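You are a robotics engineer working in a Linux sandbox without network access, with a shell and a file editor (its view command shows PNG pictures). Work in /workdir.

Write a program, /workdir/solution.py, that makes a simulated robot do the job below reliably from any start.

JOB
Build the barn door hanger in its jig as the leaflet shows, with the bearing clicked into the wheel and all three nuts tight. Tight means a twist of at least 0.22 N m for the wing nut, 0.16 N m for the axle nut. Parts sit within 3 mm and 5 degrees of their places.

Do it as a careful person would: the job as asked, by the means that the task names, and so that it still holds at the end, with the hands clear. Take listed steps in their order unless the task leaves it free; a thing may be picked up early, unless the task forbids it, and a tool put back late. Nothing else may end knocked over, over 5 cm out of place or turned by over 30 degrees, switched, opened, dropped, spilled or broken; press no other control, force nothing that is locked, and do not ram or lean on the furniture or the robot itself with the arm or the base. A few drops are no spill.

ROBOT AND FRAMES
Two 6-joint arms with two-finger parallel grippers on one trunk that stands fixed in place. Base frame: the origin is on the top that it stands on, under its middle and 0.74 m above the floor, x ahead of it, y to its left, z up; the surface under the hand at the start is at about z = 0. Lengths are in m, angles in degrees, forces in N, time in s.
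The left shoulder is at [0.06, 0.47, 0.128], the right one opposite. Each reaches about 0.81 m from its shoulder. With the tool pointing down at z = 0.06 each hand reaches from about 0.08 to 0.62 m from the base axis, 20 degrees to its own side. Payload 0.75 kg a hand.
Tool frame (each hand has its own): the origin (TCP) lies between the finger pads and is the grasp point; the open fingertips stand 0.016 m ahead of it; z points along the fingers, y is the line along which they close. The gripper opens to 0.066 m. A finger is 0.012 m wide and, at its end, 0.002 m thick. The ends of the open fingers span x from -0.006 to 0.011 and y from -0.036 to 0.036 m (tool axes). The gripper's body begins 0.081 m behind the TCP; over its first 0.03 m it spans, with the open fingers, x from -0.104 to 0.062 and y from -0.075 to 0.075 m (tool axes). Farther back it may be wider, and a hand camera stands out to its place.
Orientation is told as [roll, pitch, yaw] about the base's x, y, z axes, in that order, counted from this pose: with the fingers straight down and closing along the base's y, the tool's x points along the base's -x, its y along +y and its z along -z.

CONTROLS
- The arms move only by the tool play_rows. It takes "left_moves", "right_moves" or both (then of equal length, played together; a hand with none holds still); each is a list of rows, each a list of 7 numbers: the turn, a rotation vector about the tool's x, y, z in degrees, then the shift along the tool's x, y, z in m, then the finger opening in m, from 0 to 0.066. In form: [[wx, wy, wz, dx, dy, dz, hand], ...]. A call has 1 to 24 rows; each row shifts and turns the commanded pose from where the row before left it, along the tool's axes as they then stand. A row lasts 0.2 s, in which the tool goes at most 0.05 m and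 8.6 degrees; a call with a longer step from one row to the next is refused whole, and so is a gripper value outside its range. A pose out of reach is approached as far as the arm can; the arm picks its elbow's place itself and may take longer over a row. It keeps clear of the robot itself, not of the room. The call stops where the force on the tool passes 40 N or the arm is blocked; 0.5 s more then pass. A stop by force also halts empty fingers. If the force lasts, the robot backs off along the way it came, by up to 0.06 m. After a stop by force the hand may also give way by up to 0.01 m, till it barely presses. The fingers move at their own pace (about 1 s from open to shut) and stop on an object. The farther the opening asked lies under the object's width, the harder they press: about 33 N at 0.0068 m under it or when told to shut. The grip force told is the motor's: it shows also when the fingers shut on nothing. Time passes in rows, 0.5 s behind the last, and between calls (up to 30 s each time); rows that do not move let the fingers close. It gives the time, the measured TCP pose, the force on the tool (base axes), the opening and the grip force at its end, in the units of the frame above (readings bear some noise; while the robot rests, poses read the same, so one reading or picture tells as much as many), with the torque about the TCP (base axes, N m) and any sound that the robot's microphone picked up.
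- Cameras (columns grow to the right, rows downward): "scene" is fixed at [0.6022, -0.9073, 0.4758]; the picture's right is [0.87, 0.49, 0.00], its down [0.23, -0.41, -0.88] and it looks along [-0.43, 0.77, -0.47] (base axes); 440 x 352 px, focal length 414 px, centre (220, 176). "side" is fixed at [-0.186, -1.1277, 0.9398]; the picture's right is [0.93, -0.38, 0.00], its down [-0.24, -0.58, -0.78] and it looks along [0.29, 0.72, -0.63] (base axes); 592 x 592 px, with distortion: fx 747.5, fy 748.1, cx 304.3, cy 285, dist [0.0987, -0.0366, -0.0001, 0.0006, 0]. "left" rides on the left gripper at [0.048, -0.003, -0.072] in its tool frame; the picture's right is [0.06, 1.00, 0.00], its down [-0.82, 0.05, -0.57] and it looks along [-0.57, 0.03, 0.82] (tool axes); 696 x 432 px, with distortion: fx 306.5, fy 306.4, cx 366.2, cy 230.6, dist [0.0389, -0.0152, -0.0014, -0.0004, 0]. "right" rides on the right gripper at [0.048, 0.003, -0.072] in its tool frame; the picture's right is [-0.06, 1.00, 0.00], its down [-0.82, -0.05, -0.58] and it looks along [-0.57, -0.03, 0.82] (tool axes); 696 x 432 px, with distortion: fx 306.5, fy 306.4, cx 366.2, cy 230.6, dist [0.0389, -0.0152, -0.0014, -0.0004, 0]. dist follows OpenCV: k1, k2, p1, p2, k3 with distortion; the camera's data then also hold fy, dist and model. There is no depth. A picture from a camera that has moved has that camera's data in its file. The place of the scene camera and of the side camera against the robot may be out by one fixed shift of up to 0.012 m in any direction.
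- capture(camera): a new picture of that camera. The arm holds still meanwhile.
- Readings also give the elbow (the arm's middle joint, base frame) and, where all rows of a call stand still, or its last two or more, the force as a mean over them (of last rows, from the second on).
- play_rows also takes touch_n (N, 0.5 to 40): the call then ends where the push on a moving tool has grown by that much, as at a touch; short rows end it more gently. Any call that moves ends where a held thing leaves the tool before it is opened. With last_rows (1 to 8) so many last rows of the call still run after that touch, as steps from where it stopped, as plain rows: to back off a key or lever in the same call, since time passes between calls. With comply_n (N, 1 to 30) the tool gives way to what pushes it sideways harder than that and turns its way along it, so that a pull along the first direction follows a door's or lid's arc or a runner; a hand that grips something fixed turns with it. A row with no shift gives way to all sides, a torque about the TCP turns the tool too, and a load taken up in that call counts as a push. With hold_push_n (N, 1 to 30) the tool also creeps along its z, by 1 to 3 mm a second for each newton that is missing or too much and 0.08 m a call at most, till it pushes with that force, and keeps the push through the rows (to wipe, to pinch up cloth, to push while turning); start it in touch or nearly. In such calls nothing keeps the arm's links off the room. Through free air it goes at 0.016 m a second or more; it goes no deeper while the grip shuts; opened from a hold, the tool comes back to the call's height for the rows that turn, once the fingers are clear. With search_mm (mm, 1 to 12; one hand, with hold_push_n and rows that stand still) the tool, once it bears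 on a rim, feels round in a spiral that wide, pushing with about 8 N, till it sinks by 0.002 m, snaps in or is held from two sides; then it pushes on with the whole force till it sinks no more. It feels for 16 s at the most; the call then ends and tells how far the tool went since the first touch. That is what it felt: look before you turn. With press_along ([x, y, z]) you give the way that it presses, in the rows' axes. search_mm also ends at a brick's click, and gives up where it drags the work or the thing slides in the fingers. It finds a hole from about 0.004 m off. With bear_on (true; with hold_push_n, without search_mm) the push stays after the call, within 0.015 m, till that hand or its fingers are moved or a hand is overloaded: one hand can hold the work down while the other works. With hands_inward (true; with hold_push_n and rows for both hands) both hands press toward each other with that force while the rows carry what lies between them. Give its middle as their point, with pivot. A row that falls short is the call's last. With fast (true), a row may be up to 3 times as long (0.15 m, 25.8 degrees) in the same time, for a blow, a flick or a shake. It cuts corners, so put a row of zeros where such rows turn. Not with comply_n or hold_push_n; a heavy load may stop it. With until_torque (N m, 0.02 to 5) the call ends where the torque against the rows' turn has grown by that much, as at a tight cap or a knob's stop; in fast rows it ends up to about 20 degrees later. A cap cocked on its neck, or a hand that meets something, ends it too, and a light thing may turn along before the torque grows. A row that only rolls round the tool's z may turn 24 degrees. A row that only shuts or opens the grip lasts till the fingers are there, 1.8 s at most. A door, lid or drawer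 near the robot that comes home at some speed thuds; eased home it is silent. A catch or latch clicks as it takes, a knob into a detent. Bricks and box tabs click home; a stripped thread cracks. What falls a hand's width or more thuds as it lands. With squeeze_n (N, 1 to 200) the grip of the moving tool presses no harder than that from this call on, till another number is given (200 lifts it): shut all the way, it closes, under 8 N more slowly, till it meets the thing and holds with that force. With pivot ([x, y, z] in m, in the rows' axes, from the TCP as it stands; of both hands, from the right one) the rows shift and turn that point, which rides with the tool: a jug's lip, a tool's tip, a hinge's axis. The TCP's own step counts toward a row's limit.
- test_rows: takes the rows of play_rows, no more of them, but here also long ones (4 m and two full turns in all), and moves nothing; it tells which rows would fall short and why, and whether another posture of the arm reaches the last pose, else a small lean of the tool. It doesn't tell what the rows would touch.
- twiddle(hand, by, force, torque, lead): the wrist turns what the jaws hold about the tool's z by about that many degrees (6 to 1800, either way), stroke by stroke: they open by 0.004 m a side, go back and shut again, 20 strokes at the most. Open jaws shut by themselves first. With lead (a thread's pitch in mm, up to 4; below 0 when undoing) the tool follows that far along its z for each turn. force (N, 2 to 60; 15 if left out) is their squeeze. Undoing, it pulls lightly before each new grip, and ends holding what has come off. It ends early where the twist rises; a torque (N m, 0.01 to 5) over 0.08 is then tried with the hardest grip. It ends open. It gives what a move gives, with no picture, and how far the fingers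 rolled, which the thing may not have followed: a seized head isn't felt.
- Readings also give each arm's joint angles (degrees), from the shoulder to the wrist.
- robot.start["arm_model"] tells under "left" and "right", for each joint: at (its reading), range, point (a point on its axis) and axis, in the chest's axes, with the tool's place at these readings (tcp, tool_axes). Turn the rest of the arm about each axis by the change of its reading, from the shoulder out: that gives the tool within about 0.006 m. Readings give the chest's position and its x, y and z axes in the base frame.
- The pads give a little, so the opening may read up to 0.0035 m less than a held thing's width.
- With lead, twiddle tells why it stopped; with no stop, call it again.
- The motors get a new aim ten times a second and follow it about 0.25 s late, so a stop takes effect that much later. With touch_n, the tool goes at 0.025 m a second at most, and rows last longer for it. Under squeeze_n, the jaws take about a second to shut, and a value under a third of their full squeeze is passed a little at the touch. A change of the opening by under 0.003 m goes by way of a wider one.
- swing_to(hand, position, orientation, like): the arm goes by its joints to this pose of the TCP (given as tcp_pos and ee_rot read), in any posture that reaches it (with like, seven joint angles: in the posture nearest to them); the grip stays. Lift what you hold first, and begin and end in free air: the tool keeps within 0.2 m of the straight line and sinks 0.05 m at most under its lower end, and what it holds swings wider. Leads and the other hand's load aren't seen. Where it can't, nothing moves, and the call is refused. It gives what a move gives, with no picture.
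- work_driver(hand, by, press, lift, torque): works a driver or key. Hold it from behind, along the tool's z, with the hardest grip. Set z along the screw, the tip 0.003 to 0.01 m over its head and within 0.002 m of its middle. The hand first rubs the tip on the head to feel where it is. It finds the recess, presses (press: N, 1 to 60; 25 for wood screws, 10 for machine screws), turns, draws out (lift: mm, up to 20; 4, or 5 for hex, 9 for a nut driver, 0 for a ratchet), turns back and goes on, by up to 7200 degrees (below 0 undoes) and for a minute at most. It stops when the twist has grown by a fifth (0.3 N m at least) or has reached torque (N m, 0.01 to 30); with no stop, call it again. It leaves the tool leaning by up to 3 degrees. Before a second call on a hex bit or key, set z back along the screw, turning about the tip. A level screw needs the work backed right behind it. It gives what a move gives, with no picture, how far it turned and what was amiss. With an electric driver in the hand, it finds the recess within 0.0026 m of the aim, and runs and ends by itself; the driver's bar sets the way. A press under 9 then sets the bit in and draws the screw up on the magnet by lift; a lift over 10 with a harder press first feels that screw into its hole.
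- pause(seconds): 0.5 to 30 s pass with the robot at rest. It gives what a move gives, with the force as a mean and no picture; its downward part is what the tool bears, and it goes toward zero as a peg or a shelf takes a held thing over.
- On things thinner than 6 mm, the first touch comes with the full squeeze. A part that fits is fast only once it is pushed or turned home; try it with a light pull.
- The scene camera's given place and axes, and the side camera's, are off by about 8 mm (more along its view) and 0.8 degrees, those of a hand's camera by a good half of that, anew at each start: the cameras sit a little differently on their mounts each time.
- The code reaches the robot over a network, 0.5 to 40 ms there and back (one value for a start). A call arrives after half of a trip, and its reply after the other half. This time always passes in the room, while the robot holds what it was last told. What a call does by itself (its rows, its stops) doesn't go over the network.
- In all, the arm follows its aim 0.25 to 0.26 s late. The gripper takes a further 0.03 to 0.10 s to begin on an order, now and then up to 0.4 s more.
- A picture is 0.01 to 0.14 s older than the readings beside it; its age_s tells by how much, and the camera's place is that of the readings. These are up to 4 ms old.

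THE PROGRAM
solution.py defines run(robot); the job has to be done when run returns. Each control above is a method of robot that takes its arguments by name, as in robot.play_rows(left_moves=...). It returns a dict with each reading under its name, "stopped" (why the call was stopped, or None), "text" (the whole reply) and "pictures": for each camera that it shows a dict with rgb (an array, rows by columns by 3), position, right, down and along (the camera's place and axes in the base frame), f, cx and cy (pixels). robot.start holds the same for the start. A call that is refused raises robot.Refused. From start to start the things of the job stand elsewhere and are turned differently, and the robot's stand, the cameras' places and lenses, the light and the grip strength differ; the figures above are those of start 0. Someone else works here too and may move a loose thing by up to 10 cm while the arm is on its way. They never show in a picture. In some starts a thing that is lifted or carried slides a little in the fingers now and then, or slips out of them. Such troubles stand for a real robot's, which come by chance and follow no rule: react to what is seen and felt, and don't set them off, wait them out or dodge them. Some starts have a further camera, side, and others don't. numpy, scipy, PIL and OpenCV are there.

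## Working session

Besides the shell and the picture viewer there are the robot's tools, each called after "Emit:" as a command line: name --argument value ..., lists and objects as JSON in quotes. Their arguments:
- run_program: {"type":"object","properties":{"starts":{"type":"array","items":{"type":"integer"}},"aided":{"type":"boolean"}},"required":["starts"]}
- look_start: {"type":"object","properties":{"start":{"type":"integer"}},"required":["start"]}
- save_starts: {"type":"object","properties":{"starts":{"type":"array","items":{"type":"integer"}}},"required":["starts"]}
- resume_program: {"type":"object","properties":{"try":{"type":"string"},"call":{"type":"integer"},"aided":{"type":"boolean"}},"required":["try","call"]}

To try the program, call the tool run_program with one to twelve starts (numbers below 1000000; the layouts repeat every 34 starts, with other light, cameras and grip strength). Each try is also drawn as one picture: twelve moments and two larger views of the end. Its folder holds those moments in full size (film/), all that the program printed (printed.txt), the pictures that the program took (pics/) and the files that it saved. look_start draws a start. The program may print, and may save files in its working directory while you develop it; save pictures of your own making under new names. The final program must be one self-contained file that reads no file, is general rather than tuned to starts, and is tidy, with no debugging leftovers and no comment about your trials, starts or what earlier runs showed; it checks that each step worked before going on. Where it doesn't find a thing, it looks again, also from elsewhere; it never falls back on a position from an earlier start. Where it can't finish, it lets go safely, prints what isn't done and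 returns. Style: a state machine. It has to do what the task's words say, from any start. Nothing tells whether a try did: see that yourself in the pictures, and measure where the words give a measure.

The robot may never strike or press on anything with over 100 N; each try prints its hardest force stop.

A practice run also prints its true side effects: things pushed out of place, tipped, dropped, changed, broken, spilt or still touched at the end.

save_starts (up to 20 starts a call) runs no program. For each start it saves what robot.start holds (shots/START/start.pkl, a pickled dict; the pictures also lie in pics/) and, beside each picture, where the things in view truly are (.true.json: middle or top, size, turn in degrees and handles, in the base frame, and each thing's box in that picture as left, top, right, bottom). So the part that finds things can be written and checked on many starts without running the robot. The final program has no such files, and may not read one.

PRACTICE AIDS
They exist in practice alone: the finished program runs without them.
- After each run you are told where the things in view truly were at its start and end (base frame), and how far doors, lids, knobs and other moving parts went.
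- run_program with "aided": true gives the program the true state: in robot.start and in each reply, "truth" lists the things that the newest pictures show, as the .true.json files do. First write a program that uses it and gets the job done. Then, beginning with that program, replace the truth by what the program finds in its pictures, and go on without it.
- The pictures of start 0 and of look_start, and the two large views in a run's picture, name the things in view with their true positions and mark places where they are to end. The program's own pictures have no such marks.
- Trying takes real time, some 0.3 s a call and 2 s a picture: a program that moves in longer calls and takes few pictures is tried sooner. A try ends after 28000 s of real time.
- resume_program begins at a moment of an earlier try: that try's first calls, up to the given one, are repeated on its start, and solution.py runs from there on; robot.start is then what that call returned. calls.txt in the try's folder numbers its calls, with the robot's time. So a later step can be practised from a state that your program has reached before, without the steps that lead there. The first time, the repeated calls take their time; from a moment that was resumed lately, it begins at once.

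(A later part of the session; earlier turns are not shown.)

```bash
cd /workdir && cat src/30_things.py src/50_arm.py dev/build.py
```

```text
# ------------------------------------------------------------------ things

# The jig's frame lies on the bench under the strap's middle, with x toward the axle.
BOLTS = (-104.3 * MM, -24.3 * MM)
AXLE = 107.3 * MM
BOLT_TOP = 51 * MM
AXLE_TOP = 65 * MM
STRAP_TOP = 17 * MM
POCKET = (129.5 * MM, 20.65 * MM)
BOARD = (160.2 * MM, 49.85 * MM)
JIG_EDGES = np.vstack([rectangle(*POCKET, 16.7 * MM, -1),
                       rectangle(150.5 * MM, 39.87 * MM, 16.7 * MM, -1, 0.3),
                       rectangle(*BOARD, 12 * MM, -1, 0.7)])
JIG_EDGES[:104, 6] = 1
STILE_HOLES = (-20 * MM, 60 * MM)
STILE_HALF = (115 * MM, 26.9 * MM)


@dataclass(frozen=True, eq=False)
class Kind:
    """A sort of part. Its frame lies in the middle of its underside."""
    name: str
    radius: float
    height: float
    width: float            # between the fingers
    tip: float              # height of the fingertips when they hold it
    ahead: float            # where its middle lies along the tool's x when it is held
    outline: np.ndarray

    def solid(self):
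        """Points whose hull encloses the part."""
        if self is STILE:
            return lattice(span(STILE_HALF[0], 11.5 * MM), [-STILE_HALF[1], STILE_HALF[1]], [0, self.height])
        rims = [circle(self.width / 2, z, count=16)[:, :3] for z in (0, self.outline[0, 2])]
        return np.vstack(rims + [lattice([-self.radius, self.radius], [-2 * MM, 2 * MM], [0, self.height])])


def rings(z, *radii):
    return np.vstack([circle(r * MM, z * MM, count=int(20 + 1.5 * r)) for r in radii])


def wing_edges():
    return np.vstack([line([end * 12.5 * MM, side * 1.65 * MM, 19.3 * MM],
                           [end * 18 * MM, side * 1.65 * MM, 19.3 * MM], 6)
                      for end in (-1, 1) for side in (-1, 1)])


STILE = Kind("door stile", 118 * MM, 19 * MM, 54 * MM, 4 * MM, 3 * MM,
             np.vstack([rectangle(*STILE_HALF, 19 * MM, weight=0.5)]
                       + [circle(4.85 * MM, 19 * MM, x, polarity=1) for x in STILE_HOLES]))
WING_NUT = Kind("wing nut", 19.5 * MM, 20 * MM, 15.5 * MM, 3 * MM, 1 * MM,
                np.vstack([rings(10, 4.1, 7), wing_edges()]))
SPACER = Kind("spacer", 9 * MM, 10 * MM, 18 * MM, 3 * MM, 3 * MM, rings(10, 5.2, 9.1))
WHEEL = Kind("roller wheel", 30 * MM, 16 * MM, 60 * MM, 2 * MM, 3 * MM, rings(16, 16.15, 29.8))
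BEARING = Kind("ball bearing", 15 * MM, 9 * MM, 30 * MM, 4 * MM, 3 * MM, rings(9, 5.5, 7.4, 12.95, 15))
WASHER = Kind("washer", 11 * MM, 3 * MM, 22 * MM, -1.5 * MM, 3 * MM, rings(3, 5.5, 11))
AXLE_NUT = Kind("axle nut", 14.7 * MM, 14 * MM, 29.5 * MM, 3 * MM, 1 * MM, rings(14, 5.4, 14.5))
KINDS = (STILE, WING_NUT, SPACER, WHEEL, BEARING, WASHER, AXLE_NUT)


def jig_outline(eye, foot):
    """The jig with its three studs as seen from a point of its frame; foot: where each stud begins to show."""
    parts = [JIG_EDGES]
    for x, top, radius, low in zip((*BOLTS, AXLE), (BOLT_TOP, BOLT_TOP, AXLE_TOP), (4 * MM, 4 * MM, 5 * MM), foot):
        if low < top - 5 * MM:
            parts.append(circle(radius - 0.95 * MM, top, x, count=20))
            toward = eye[:2] - [x, 0]
            for side in (-1, 1):
                angle = np.arctan2(toward[1], toward[0]) + side * np.arccos(min(radius / norm(toward), 1))
                flank = [x + radius * np.cos(angle), radius * np.sin(angle)]
                parts.append(line([*flank, top - 2 * MM], [*flank, max(low, top - 16 * MM)], 6, weight=0.5))
    return np.vstack(parts)


def finger_corners(opening, side):
    """Corners of a finger's silhouette in the tool's frame: inner edge, tip, outer edge."""
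    corners = np.array([[-21.35, 5.5, -39.3], [-1.35, -0.05, 15.7], [8.58, -0.05, 15.7],
                        [8.58, 1.77, 15.7], [14.58, 15.0, -14.3]]) * MM
    return (corners + [0, opening / 2, 0]) * [1, side, 1]


def fit_mount(picture, mount, opening):
    """Where a hand's camera truly sits in the tool's frame, from how it sees the fingers."""
    edges = []
    for side in (1, -1):
        corners = finger_corners(opening, side)
        for a, b, count in ((1, 0, 22), (2, 1, 6), (4, 3, 18)):
            edges.append(line(*corners[[a, b][::side]], count, polarity=1))
    outline, view = np.vstack(edges), View(picture, mount)
    shifts = lattice(span(12 * MM, 1.2 * MM), span(12 * MM, 1.2 * MM), span(20 * MM, 2 * MM)) @ mount[:3, :3].T
    start = make_pose(shifts[match(view, outline, np.eye(4), shifts, blur=3).argmax()])
    found = fit(view, outline, start, doubt(10, 10, 0.4, 0.4), (10, 6, 3, 2))
    return inv(found.pose) @ mount, found.support


def hide_fingers(view, tool, opening):
    for side in (1, -1):
        pixels = view.project(carry(tool, finger_corners(opening, side)))
        low = pixels[1] + 3 * (pixels[0] - pixels[1])
        view.hide(np.vstack([low, pixels[1:], pixels[4] + [side * 60, 8], pixels[4] + [side * 500, -10],
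                             low + [side * 500, 0]]))


def refine(view, kind, pose, search=6 * MM):
    """Exact pose of a part that lies level near the given pose."""
    size = view.pixel_size(pose[:3, 3])
    step = max(size, search / 14)
    shifts = lattice(span(search, step), span(search, step), [0])
    outline = kind.outline[kind.outline[:, 2] == kind.outline[0, 2]]
    turns = [pose @ spin(a) for a in (span(4 * DEG, 0.5 * DEG) if kind is STILE else [0])]
    scores = np.array([match(view, outline, turned, shifts, max(0.8, 0.7 * step / size)) for turned in turns])
    turn, best = np.unravel_index(scores.argmax(), scores.shape)
    pose = turns[turn] @ make_pose(shifts[best])
    if kind is WING_NUT:
        pose = max((pose @ spin(a) for a in span(90 * DEG, 3 * DEG)),
                   key=lambda turned: match(view, wing_edges(), turned, np.zeros((1, 3)))[0])
    return fit(view, kind.outline, pose, doubt(3, 1.5, 0.3, 3 if kind in (STILE, WING_NUT) else 0.01), (4, 3, 2))


def refine_held(view, kind, pose):
    """Exact pose of a part between the fingers, where it may have slid or tipped."""
    shifts = lattice(span(5 * MM, 0.5 * MM), span(0.5 * MM, 0.5 * MM), span(4 * MM, 0.5 * MM))
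    pose = pose @ make_pose(shifts[match(view, kind.outline, pose, shifts, 1.2).argmax()])
    return fit(view, kind.outline, pose, doubt(3, 3, 4, 5 if kind in (STILE, WING_NUT) else 0.01))
# -------------------------------------------------------------------- arms

class Trouble(Exception):
    """A step did not go as planned."""


OPEN = 0.066
FULL_SQUEEZE = 200


class Arm:
    """One arm with its camera. Poses are true ones: the readings with the joints' errors taken out."""

    ERROR_DOUBT = np.r_[np.array([1.5, 1, 1, 3, 2, 2, 0.4, 0.4]) * DEG, 1.5 * MM]

    def __init__(self, robot, side):
        self.robot, self.side = robot, side
        self.inward = 1 if side == "right" else -1
        self.shoulder = np.array(robot.start["arm_model"][side]["point"][1]) + robot.start["chest position"]
        self.errors = np.zeros(9)
        self.mount = None
        self.grip = OPEN
        self.slack = np.zeros(6)
        self.read(robot.start)

    def read(self, reply):
        self.reply = {key: value for key, value in reply.items() if key != "pictures"}
        turn = Rotation.from_euler("xyz", self.reading("ee_rot"), degrees=True).as_matrix()
        self.told = make_pose(self.reading("tcp_pos"), turn) @ FINGERS_DOWN
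        self.joints = inverse(self.shoulder, self.told)

    def reading(self, name):
        return np.array(self.reply[f"{self.side}_{name}"], float)

    @property
    def opening(self):
        return float(self.reading("opening"))

    @property
    def push(self):
        return self.reading("contact_force")[2]

    @property
    def pose(self):
        return self.true_pose(self.joints, self.errors)

    @staticmethod
    def joint_errors(joints, errors):
        """Fixed offsets of the six joints, and the sag of shoulder and elbow."""
        forearm = np.sin(joints[1] + joints[2])
        return errors[:6] + [0, errors[6] * (0.7 * np.sin(joints[1] + 0.2) + 0.5 * forearm), errors[7] * forearm, 0, 0, 0]

    def true_pose(self, joints, errors):
        return shift(z=errors[8]) @ forward(self.shoulder, joints + self.joint_errors(joints, errors))

    def joints_for(self, pose):
        joints = inverse(self.shoulder, shift(z=-self.errors[8]) @ pose)
        return joints - self.joint_errors(joints - self.errors[:6], self.errors)

    def reaches(self, pose):
        joints = self.joints_for(pose)
        return bool((joints > JOINT_LOW).all() and (joints < JOINT_HIGH).all())

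    def round_shoulder(self, heading, radius, z, roll=0.0, pitch=0.0):
        """A pose with the fingers down, placed by heading and distance from the shoulder."""
        place = self.shoulder[:2] + radius * np.array([np.cos(heading), np.sin(heading)])
        return make_pose([*place, z], rot_z(heading - roll) @ rot_y(pitch)) @ FINGERS_DOWN

    def friction_band(self):
        """How far each joint's aim must lead before the joint moves."""
        reach = norm(self.told[:2, 3] - self.shoulder[:2])
        return np.array([0.2, 0.05 + 1.25 * reach, 0.4, 0.15, 0.08, 0.15]) * DEG

    def rows(self, poses):
        steps = [to_step(inv(a) @ b) for a, b in zip(poses, poses[1:])]
        return [[*(step[3:] / DEG), *step[:3], self.grip] for step in steps]

    def play(self, rows, **options):
        """Plays rows; returns why they were stopped, if they were."""
        for first in range(0, len(rows), 24):
            moves = {f"{self.side}_moves": np.array(rows[first:first + 24], float).tolist()}
            self.read(self.robot.play_rows(**moves, **options))
            short = [f"{key}: {value}" for key, value in self.reply.items() if "out of reach" in key]
            if self.reply["stopped"] or short:
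                self.slack = np.zeros(6)
                return self.reply["stopped"] or short[0]
        return None

    def follow(self, way, pace=0.04, **options):
        """Moves through a list of joint angles, taking up the friction's slack at the outset."""
        start, band = self.joints, self.friction_band()
        first = way[0] - start
        lead = np.where(abs(first) > 0.04 * DEG, np.sign(first) * band - self.slack, 0)
        poses, before = [self.told], start
        for joints in way:
            step = to_step(inv(forward(self.shoulder, before)) @ forward(self.shoulder, joints))
            turn = max(norm(step[3:]), abs(joints - before).max() / 2)
            count = int(max(norm(step[:3]) / pace, turn / (7 * DEG))) + 1
            poses += [forward(self.shoulder, before + (joints - before) * k / count + lead)
                      for k in range(1, count + 1)]
            before = joints
        stopped = self.play(self.rows(poses), **options)
        if not stopped:
            last = self.joints - ([start] + list(way))[-2]
            rest = np.clip(self.slack + lead + way[-1] - self.joints, -band, band)
            self.slack = np.where(abs(last) > 0.15 * DEG, np.sign(last) * band, rest)
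        return stopped

    def move(self, pose, pace=0.03, **options):
        """Moves the tool in a straight line."""
        start = self.pose
        step = to_step(inv(start) @ pose)
        count = int(max(norm(step[:3]) / 0.03, norm(step[3:]) / (14 * DEG))) + 1
        way = [self.joints_for(start @ from_step(step * k / count)) for k in range(1, count + 1)]
        return self.follow(way, pace, **options)

    def settle(self, pose, within=0.4 * MM, height=0.8 * MM, tries=8):
        """Corrects until the tool is at the pose; the last bit is done by the wrist, which sticks least."""
        for _ in range(tries):
            now = self.pose
            miss = pose[:3, 3] - now[:3, 3]
            near = abs(miss[2]) < height and norm(to_step(inv(now) @ pose)[3:]) < 0.9 * DEG
            if near and norm(miss[:2]) < within:
                return True
            if near and norm(miss[:2]) < 1.6 * MM:
                across = now[:3, :3].T @ [miss[0], miss[1], 0]
                self.move(now @ from_step([across[0], across[1], 0, -across[1] / HAND, across[0] / HAND, 0]))
            else:
                self.move(pose)
        return False

    def set_grip(self, opening, squeeze=FULL_SQUEEZE):
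        self.grip = float(np.clip(opening, 0, OPEN))
        return self.play([[0, 0, 0, 0, 0, 0, self.grip]] * 2, squeeze_n=squeeze)

    def look(self):
        """A picture of this hand's camera, taken at rest, with the fingers masked."""
        self.play([[0, 0, 0, 0, 0, 0, self.grip]])
        picture = self.robot.capture(camera=self.side)["pictures"][self.side]
        view = View(picture, self.pose @ self.mount)
        hide_fingers(view, self.pose, self.opening)
        return view


class Calibration:
    """Finds the jig's pose and both arms' joint errors from all sightings of the jig."""

    def __init__(self, arms, jig):
        self.arms, self.jig, self.sightings = arms, jig, []

    def add(self, arm, found):
        """Notes a fit of the jig in a picture that the arm has just taken."""
        noise = np.diag(doubt(0.5, 0.5, 0.12, 0.12)**2)
        spread = inv(found.information + np.diag(doubt(100, 100, 30, 30)**-2)) + noise
        self.sightings.append((arm, arm.joints, inv(arm.pose) @ found.pose, np.linalg.cholesky(inv(spread)).T))

    def solve(self):
        def unpack(values):
            errors = {arm: values[3 + 9 * i:12 + 9 * i] for i, arm in enumerate(self.arms)}
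            return shift(*values[:2]) @ spin(values[2]), errors

        def misses(values):
            jig, errors = unpack(values)
            return np.array([scale @ to_step(inv(arm.true_pose(joints, errors[arm]) @ seen) @ jig)
                             for arm, joints, seen, scale in self.sightings])

        values = np.concatenate([self.jig[:2, 3], [yaw_of(self.jig)]] + [arm.errors for arm in self.arms])
        prior = np.r_[0, 0, 0, np.tile(Arm.ERROR_DOUBT**-2, len(self.arms))]
        error = misses(values)
        slope = np.array([(misses(values + d) - error).ravel() for d in np.eye(len(values)) * 1e-6]).T / 1e-6
        for tolerance in (1e6, 100, 10, 4, 4):
            weight = np.repeat(1 / (1 + (error**2).mean(1) / tolerance), 6)
            values = values - np.linalg.solve(slope.T @ (slope * weight[:, None]) + np.diag(prior),
                                              slope.T @ (weight * error.ravel()) + prior * values)
            error = misses(values)
        self.jig, errors = unpack(values)
        for arm in self.arms:
            arm.errors = errors[arm]
        return np.sqrt((error**2).mean(1))
"""build.py [extra files...] : joins src/*.py (+ extras from dev/) into solution.py ; also writes dev/sol.py (src only)"""
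import glob,sys
S='\n\n\n'.join(open(f).read().strip('\n') for f in sorted(glob.glob('/workdir/src/*.py')))+'\n'
open('/workdir/dev/sol.py','w').write(S)
if sys.argv[1:]!=['lib']:
    open('/workdir/solution.py','w').write(S+''.join('\n\n'+open('/workdir/dev/'+f).read() for f in sys.argv[1:]))
```

```bash
cd /workdir && cat dev/tile.py dev/lay.py dev/data.py dev/jig1.py && ls runs shots/0 shots/0/pics && cat shots/0/pics/*side*.true.json | head -80
```

```text
import numpy as np,cv2,sys
# tile.py ncols scale files...   (file may have :x0,y0,x1,y1 crop and trailing r = rotate 180)
nc=int(sys.argv[1]); sc=float(sys.argv[2]); ims=[]
for a in sys.argv[3:]:
    f,*o=a.split(':'); im=cv2.imread(f)
    for x in o:
        if x=='r': im=im[::-1,::-1]
        else:
            x0,y0,x1,y1=map(int,x.split(',')); im=im[y0:y1,x0:x1]
    im=cv2.resize(im,None,fx=sc,fy=sc,interpolation=cv2.INTER_CUBIC if sc>1 else cv2.INTER_AREA)
    cv2.putText(im,f.split('/')[-1][:-4],(3,12),0,0.4,(0,255,255),1)
    ims.append(im)
H=max(i.shape[0] for i in ims);W=max(i.shape[1] for i in ims)
nr=(len(ims)+nc-1)//nc
M=np.zeros((nr*H,nc*W,3),np.uint8)
for k,i in enumerate(ims): M[k//nc*H:k//nc*H+i.shape[0],k%nc*W:k%nc*W+i.shape[1]]=i
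cv2.imwrite('/workdir/dev/m.png',M)
import json,glob,pickle,numpy as np
def truth(s):
    T={}
    for f in glob.glob(f'/workdir/shots/{s}/pics/*.true.json'):
        for t in json.load(open(f))['things']:
            T[(t['name'],tuple(t['centre']))]=t
    return sorted(T.values(),key=lambda t:t['name'])
if __name__=='__main__':
    names=set()
    for s in range(40): names|={t['name'] for t in truth(s)}
    for n in sorted(names):
        print('==',n)
        for s in range(40):
            print(s,' | '.join(f"{t['centre']} {t['size']} y{t['yaw']:.0f} t{t['tilt']}" for t in truth(s) if t['name']==n).replace('0.','.').replace(', ',' ')) if s<14 or s==34 else None
        A=np.array([t['centre']+t['size'] for s in range(40) for t in truth(s) if t['name']==n])
        print('min',A.min(0),'max',A.max(0))
import pickle,glob,json,cv2,numpy as np,os
def load(run):
    L=pickle.load(open(f'/workdir/runs/{run}/log.pkl','rb'))
    F={h:sorted(glob.glob(f'/workdir/runs/{run}/pics/*_{h}.png'),key=lambda f:int(os.path.basename(f).split('_')[0]))[1:] for h in('left','right')}
    out=[]
    for e in L:
        if e[0]=='pic':
            out.append(dict(h=e[1],tag=e[2],cam=e[3],rd=e[4],truth=e[5],file=F[e[1]].pop(0),run=run))
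    return out,L
from vis0 import *
from data import *
import fing1
G,MX=pickle.load(open('fing.pkl','rb'))
def fmask(T,g):
    m=np.zeros((432,696),np.uint8)
    for s in(1,-1):
        P=np.array([[-1.4-.363*68,6.8,-52],[-1.4,0,16],[8.6,0,16],[8.6,1.9,16],[8.6+.2*40,1.9+.44*40,-24]])/1000;P[:,1]=s*(P[:,1]+g/2)
        uv=proj(apply(inv(T),P));k=uv[-1]-[0,22]
        cv2.fillPoly(m,[np.int32(np.vstack([uv[:4],(uv[3]+uv[4])/2,k,k+[s*400,-30],[348+s*700,900]]))],1)
    return cv2.dilate(m,np.ones((11,11)))
# pocket hx,hy,z ; frame hx,hy ; board hx,hy,z ; bolt1 x, bolt2 x, z, r ; axle x,z,r
J0=np.array([129.5,20.5,17, 149.5,40.5, 160,50,12, -109,-29,52,3, 109,65,4.])
def rect(hx,hy,z):
    c=np.array([[hx,hy,z],[hx,-hy,z],[-hx,-hy,z],[-hx,hy,z]]);P=[];D=[]
    for i,n in enumerate((12,40,12,40)):
        a,b=c[i],c[(i+1)%4];t=(np.arange(n)+.8)/(n+.6);P.append(a+t[:,None]*(b-a));D.append(np.tile((b-a)/np.linalg.norm(b-a),(n,1)))
    return np.vstack(P)/1000,np.vstack(D)/100
def jmodel(J):
    L=[rect(*J[:3]),rect(J[3],J[4],J[2]),rect(*J[5:8])]
    return np.vstack([l[0] for l in L]),np.vstack([l[1] for l in L]),np.repeat([-1,1,1],104)
from fing1 import pn
def nominal(p):
    h=p['h'];return pose(p['rd'][h+'_tcp_pos'],rot(p['rd'][h+'_ee_rot']))
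if __name__=='__main__':
    V=[]
    for run in('007_start1','008_start29','008_start19','008_start33'):
        P,_=load(run)
        t=[t for p in P for t in p['truth'] if t['name']=='hanger strap'][0];Tj=pose([*t['centre'][:2],0],Rz(np.radians(t['yaw'])))
        for p in P:
            if p['tag']=='finger' or (run[-2:]=='33' and p['h']=='right'): continue
            h=p['h'];p['M']=MOUNT[h]@nudge(MX[run,h]);p['Tj']=Tj;T=inv(nominal(p)@p['M'])@Tj
            p['mask']=fmask(p['M'],p['rd'][h+'_opening']).astype(np.float32);g=p['g']=gray(cv2.imread(p['file']))
            Q,D,pol=jmodel(J0);uv,n=pn(T,Q,D);vis=(apply(T,Q)[:,2]>.03)&inside(uv)&(sample(p['mask'],uv)==0)
            if vis.mean()<.25: continue
            best=(-1e9,);med=np.median(g[:170])
            x,y=np.meshgrid(np.arange(-210,211,2.),np.arange(-100,101,2.));W=np.stack([x,y,x*0+17],-1)/1000
            tx,ty=abs(x[25:-25,25:-25]),abs(y[25:-25,25:-25]);pk=((tx<129.5)&(ty<20.5)).astype(np.float32)
            for a in np.radians(np.arange(-6,6.1,1)):
                Ta=T@pose([0,0,0],Rz(a));C=apply(Ta,W);uv=proj(C);v=inside(uv)&(sample(p['mask'],uv)==0)&(C[...,2]>.02)
                l=np.clip(np.log(sample(g,uv)/med+1e-3),-.6,.3)
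                sc=cv2.matchTemplate(((-l-.2)*v).astype(np.float32),pk,cv2.TM_CCORR)+cv2.matchTemplate(((l-.1)*v).astype(np.float32),1-pk,cv2.TM_CCORR)
                i,j=np.unravel_index(sc.argmax(),sc.shape)
                if sc.max()>best[0]:best=(sc.max(),Ta@pose([(j-25)*.002,(i-25)*.002,0],np.eye(3)))
            p['T']=best[1];V.append(p)
    J=J0.copy();N=len(V);free=[0,1,2,3,4,5,6]
    for reach in(14,12,10,9,7,5,4,3,3,2,2):
        for p in V:
            Q,D,pol=jmodel(J);uv,n=pn(p['T'],Q,D);off,st=edges(p['g'],uv,n,reach,pol)
            p['obs']=(uv+off[:,None]*n,n,(st>2.5)&inside(uv)&(sample(p['mask'],uv)==0)&(apply(p['T'],Q)[:,2]>.03),np.minimum(st/15,1)*(np.repeat([1,.02,.3],104) if reach>8 else 1))
        for it in range(3):
            H=np.zeros((8+6*N,)*2);b=np.zeros(8+6*N)
            Qs=[jmodel(J+np.r_[e,np.zeros(7)])[0] for e in np.eye(8)*1e-4];Q=jmodel(J)[0]
            for k,p in enumerate(V):
                q,n,okk,w0=p['obs'];f=lambda Q,x:((proj(apply(nudge(x)@p['T'],Q))-q)*n).sum(1)[okk]
                z=np.zeros(6);r=f(Q,z);Jm=np.array([(f(Q_,z)-r)/1e-4 for Q_ in Qs]+[(f(Q,e)-r)/1e-6 for e in np.eye(6)*1e-6]).T
                w=w0[okk]/(1+(r/(reach/5))**2)/.4**2;ix=np.r_[0:8,8+6*k:14+6*k];Hk=Jm.T@(Jm*w[:,None]);H[np.ix_(ix,ix)]+=Hk;b[ix]+=Jm.T@(w*r);p['res']=np.median(abs(r)) if len(r) else 9;p['H']=Hk[8:,8:];p['n']=len(r)
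            s=.001 if reach>8 else 3
            pw=1/np.r_[[.001,s,s,s,s,s,s,.001],np.tile([.01]*3+[.03]*3,N)]**2
            d=-np.linalg.solve(H+np.diag(pw),b);J[:8]+=d[:8]
            for k,p in enumerate(V):p['T']=nudge(d[8+6*k:14+6*k])@p['T']
        print(J[:8],np.median([p['res'] for p in V]))
    print(np.sort([p['res'] for p in V])[-25:],N)
    ims=[]
    for p in V[3::17][:9]:
        im=cv2.imread(p['file'])
        for u in proj(apply(p['T'],jmodel(J)[0]))[p['obs'][2]]: cv2.circle(im,tuple(np.int32(u.round())),1,(0,0,255),-1)
        for u in proj(apply(p['T'],np.array([[J[8],0,J[10]],[J[9],0,J[10]],[J[12],0,J[13]]])/1000)): cv2.circle(im,tuple(np.int32(u.round())),1,(255,0,0),-1)
        ims.append(im)
    while len(ims)<9: ims.append(ims[0]*0)
    cv2.imwrite('m.png',cv2.resize(np.vstack([np.hstack(ims[i:i+3]) for i in(0,3)]),None,fx=.9,fy=.9))
    for p in V: del p['g'],p['mask']
    pickle.dump((J,V),open('jig.pkl','wb'))
runs:
002_start1
004_start0
005_start0
007_start1
007_start19
007_start29
007_start33
008_start19
008_start29
008_start33
009_start1
009_start4

shots/0:
pics
start.pkl

shots/0/pics:
000_left.json
000_left.png
000_left.true.json
000_right.json
000_right.png
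000_right.true.json
000_scene.json
000_scene.png
000_scene.true.json
000_side.json
000_side.png
000_side.true.json
{"time_s": 0.0, "things": [{"name": "door stile", "centre": [0.427, 0.069, 0.01], "size": [0.23, 0.054, 0.019], "yaw": 115.0, "tilt": 0, "foot_top_z": [0.0, 0.019], "box": [342, 209, 415, 263]}, {"name": "spacer", "centre": [0.222, -0.354, 0.005], "size": [0.019, 0.018, 0.01], "yaw": -58.0, "tilt": 0, "foot_top_z": [0.0, 0.01], "box": [355, 386, 367, 398]}, {"name": "roller wheel", "centre": [0.051, -0.293, 0.008], "size": [0.06, 0.06, 0.016], "yaw": -180.0, "tilt": 0, "foot_top_z": [0.0, 0.016], "box": [235, 377, 269, 409]}, {"name": "washer", "centre": [0.195, -0.425, 0.015], "size": [0.023, 0.022, 0.003], "yaw": -90.0, "tilt": 0, "foot_top_z": [0.013, 0.016], "box": [357, 417, 372, 429]}, {"name": "wing nut", "centre": [0.184, 0.324, 0.01], "size": [0.039, 0.016, 0.02], "yaw": 31.0, "tilt": 0, "foot_top_z": [0.0, 0.02], "box": [217, 188, 229, 200]}, {"name": "wing nut", "centre": [0.139, 0.135, 0.01], "size": [0.039, 0.016, 0.02], "yaw": -94.0, "tilt": 0, "foot_top_z": [0.0, 0.02], "box": [225, 234, 234, 248]}, {"name": "ball bearing", "centre": [0.291, -0.438, 0.005], "size": [0.03, 0.03, 0.009], "yaw": -31.0, "tilt": 0, "foot_top_z": [0.0, 0.009], "box": [411, 408, 430, 425]}, {"name": "axle nut", "centre": [0.115, -0.185, 0.007], "size": [0.03, 0.029, 0.014], "yaw": -89.0, "tilt": 0, "foot_top_z": [0.0, 0.014], "box": [259, 337, 264, 351]}, {"name": "hanger strap", "centre": [0.195, -0.099, 0.039], "size": [0.258, 0.04, 0.053], "yaw": -90.0, "tilt": 0, "foot_top_z": [0.012, 0.065], "box": [292, 299, 325, 346]}, {"name": "leaflet", "centre": [0.52, -0.419, 0.133], "size": [0.42, 0.193, 0.265], "yaw": -96.0, "tilt": 0, "foot_top_z": [0.0, 0.265], "box":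 [433, 177, 616, 486]}]}
```

View /workdir/start0/pics/000_side.png

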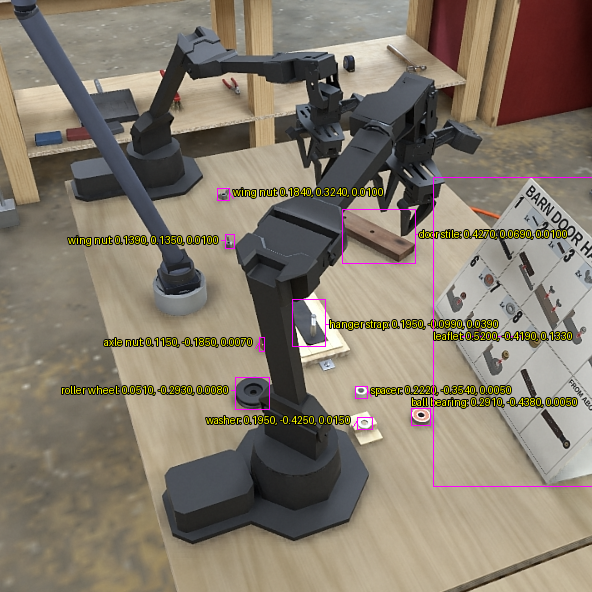

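```bash
cd /workdir && ls runs/005_start0/pics/*.png | wc -l && ls runs/009_start1/pics/*.png | xargs -n1 basename | tr '\n' ' ' && cat solution.py | tail -60
```

```text
29
000_left.png 000_right.png 000_scene.png 000_side.png         s.r=robot;s.h=h;s.last=robot.start
        s.p,s.R=s.pose(); s.g=0.066
    def pose(s): return np.array(s.last[s.h+'_tcp_pos']),rot(s.last[s.h+'_ee_rot'])
    def follow(s,P,**k):
        rows=[]
        for p,R in P:
            rows.append([float(x) for x in [*Rot.from_matrix(s.R.T@R).as_rotvec(degrees=True),*(s.R.T@(p-s.p)),s.g]]); s.p,s.R=p,R
        for i in range(0,len(rows),24): s.play(rows[i:i+24],**k)
    def play(s,rows,**k):
        s.last=s.r.play_rows(**{s.h+'_moves':rows},**k)
        LOG.append(('move',s.h,s.p.copy(),s.R.copy(),{k:v for k,v in s.last.items() if k not in('pictures','truth')}))
        for k in s.last:
            if 'reach' in k: print(k,s.last[k]); s.p,s.R=s.pose()
        if s.last['stopped']: print('STOP',s.last['stopped'])
        return s.last
    def jmove(s,p,R):
        qa,qb=ik(s.h,s.p,s.R),ik(s.h,np.array(p,float),R)
        for n in range(1,200):
            P=[fk(s.h,qa+(qb-qa)*t) for t in np.linspace(0,1,n+1)]
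            if all(np.linalg.norm(a[0]-b[0])<.045 and Rot.from_matrix(a[1].T@b[1]).magnitude()<.145 for a,b in zip(P,P[1:])): break
        s.follow(P[1:])
    def grip(s,g,**k): s.g=g; s.play([[0,0,0,0,0,0,g]],**k)
    def cap(s,tag):
        c=s.r.capture(camera=s.h); p=dict(c['pictures'][s.h]); p.pop('rgb')
        LOG.append(('pic',s.h,tag,p,{k:v for k,v in s.last.items() if k not in('pictures','truth')},c.get('truth')))
def cyl(h,head,r,z,roll=0,pitch=0):
    head=np.radians(head)
    return np.array([SH[h][0]+r*np.cos(head),SH[h][1]+r*np.sin(head),z]),Rz(head-np.radians(roll))@Ry(np.radians(pitch))@R0
def run(robot):
    A={h:Arm(robot,h) for h in SH}; SG={'left':-1,'right':1}
    try:
      for h,a in A.items():
        d=a.p-SH[h]; a.jmove(*cyl(h,np.degrees(np.arctan2(d[1],d[0])),.29,.32,0,0)); a.jmove(*cyl(h,-30*SG[h],.27,.32,0,0))
      for h,a in A.items():
        sg=SG[h]; a.g=0.01
        a.jmove(*cyl(h,55*sg,.29,.32,0,0))
        for r in (.3,.55):
            a.jmove(*cyl(h,55*sg,r,.1,0,0))
            LOG.append(('mark',h,'stair%.2f'%r))
            for s in [1]*10+[-1]*16+[1]*14+[0]*2+[-12,0,12,0,-8,8]:
                a.follow([fk(h,ik(h,a.p,a.R)+np.radians(.15)*s*np.array([1,1,-1,1,1,1]))])
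            LOG.append(('mark',h,'end'))
        a.jmove(*cyl(h,30*sg,.3,.2,0,0))
        a.jmove(*cyl(h,0,.28,.04,0,0))
        def show(t):
            L=a.last;print(t,'%.4f'%a.p[2],L[h+'_tcp_pos'],L[h+'_ee_rot'],L[h+'_contact_force'],L['clock'],[ (k,v) for k,v in L.items() if not k.startswith(('left_','right_','chest','text','truth','clock','pictures')) and 'allow' not in k and v])
        for i in range(12):
            a.follow([(a.p-[0,0,.003],a.R)]); show('down')
        a.follow([(a.p+[0,0,.03],a.R)]); show('up')
        a.follow([(a.p-[0,0,.04],a.R)],touch_n=6); show('touch')
        a.follow([(a.p,a.R)]); show('zero')
        a.follow([(a.p,a.R)]*8,hold_push_n=15); show('push')
        a.follow([(a.p,a.R)]); show('zero')
        a.follow([(a.p+[0,0,.03],a.R)]); show('up')
        a.follow([(a.p+[0,0,.04],a.R)]); show('up')
        a.p,a.R=a.pose()
        a.jmove(*cyl(h,-30*sg,.27,.32,0,0))
    finally:
        pickle.dump(LOG,open('log.pkl','wb'))
        print(' '*1600)
```

```bash
cd /workdir && F=$(ls runs/005_start0/pics/*_right.png runs/005_start0/pics/*_left.png | sort | awk 'NR>2 && NR%2==1'); python3 dev/tile.py 3 0.75 $F
```

```text
(no output)
```

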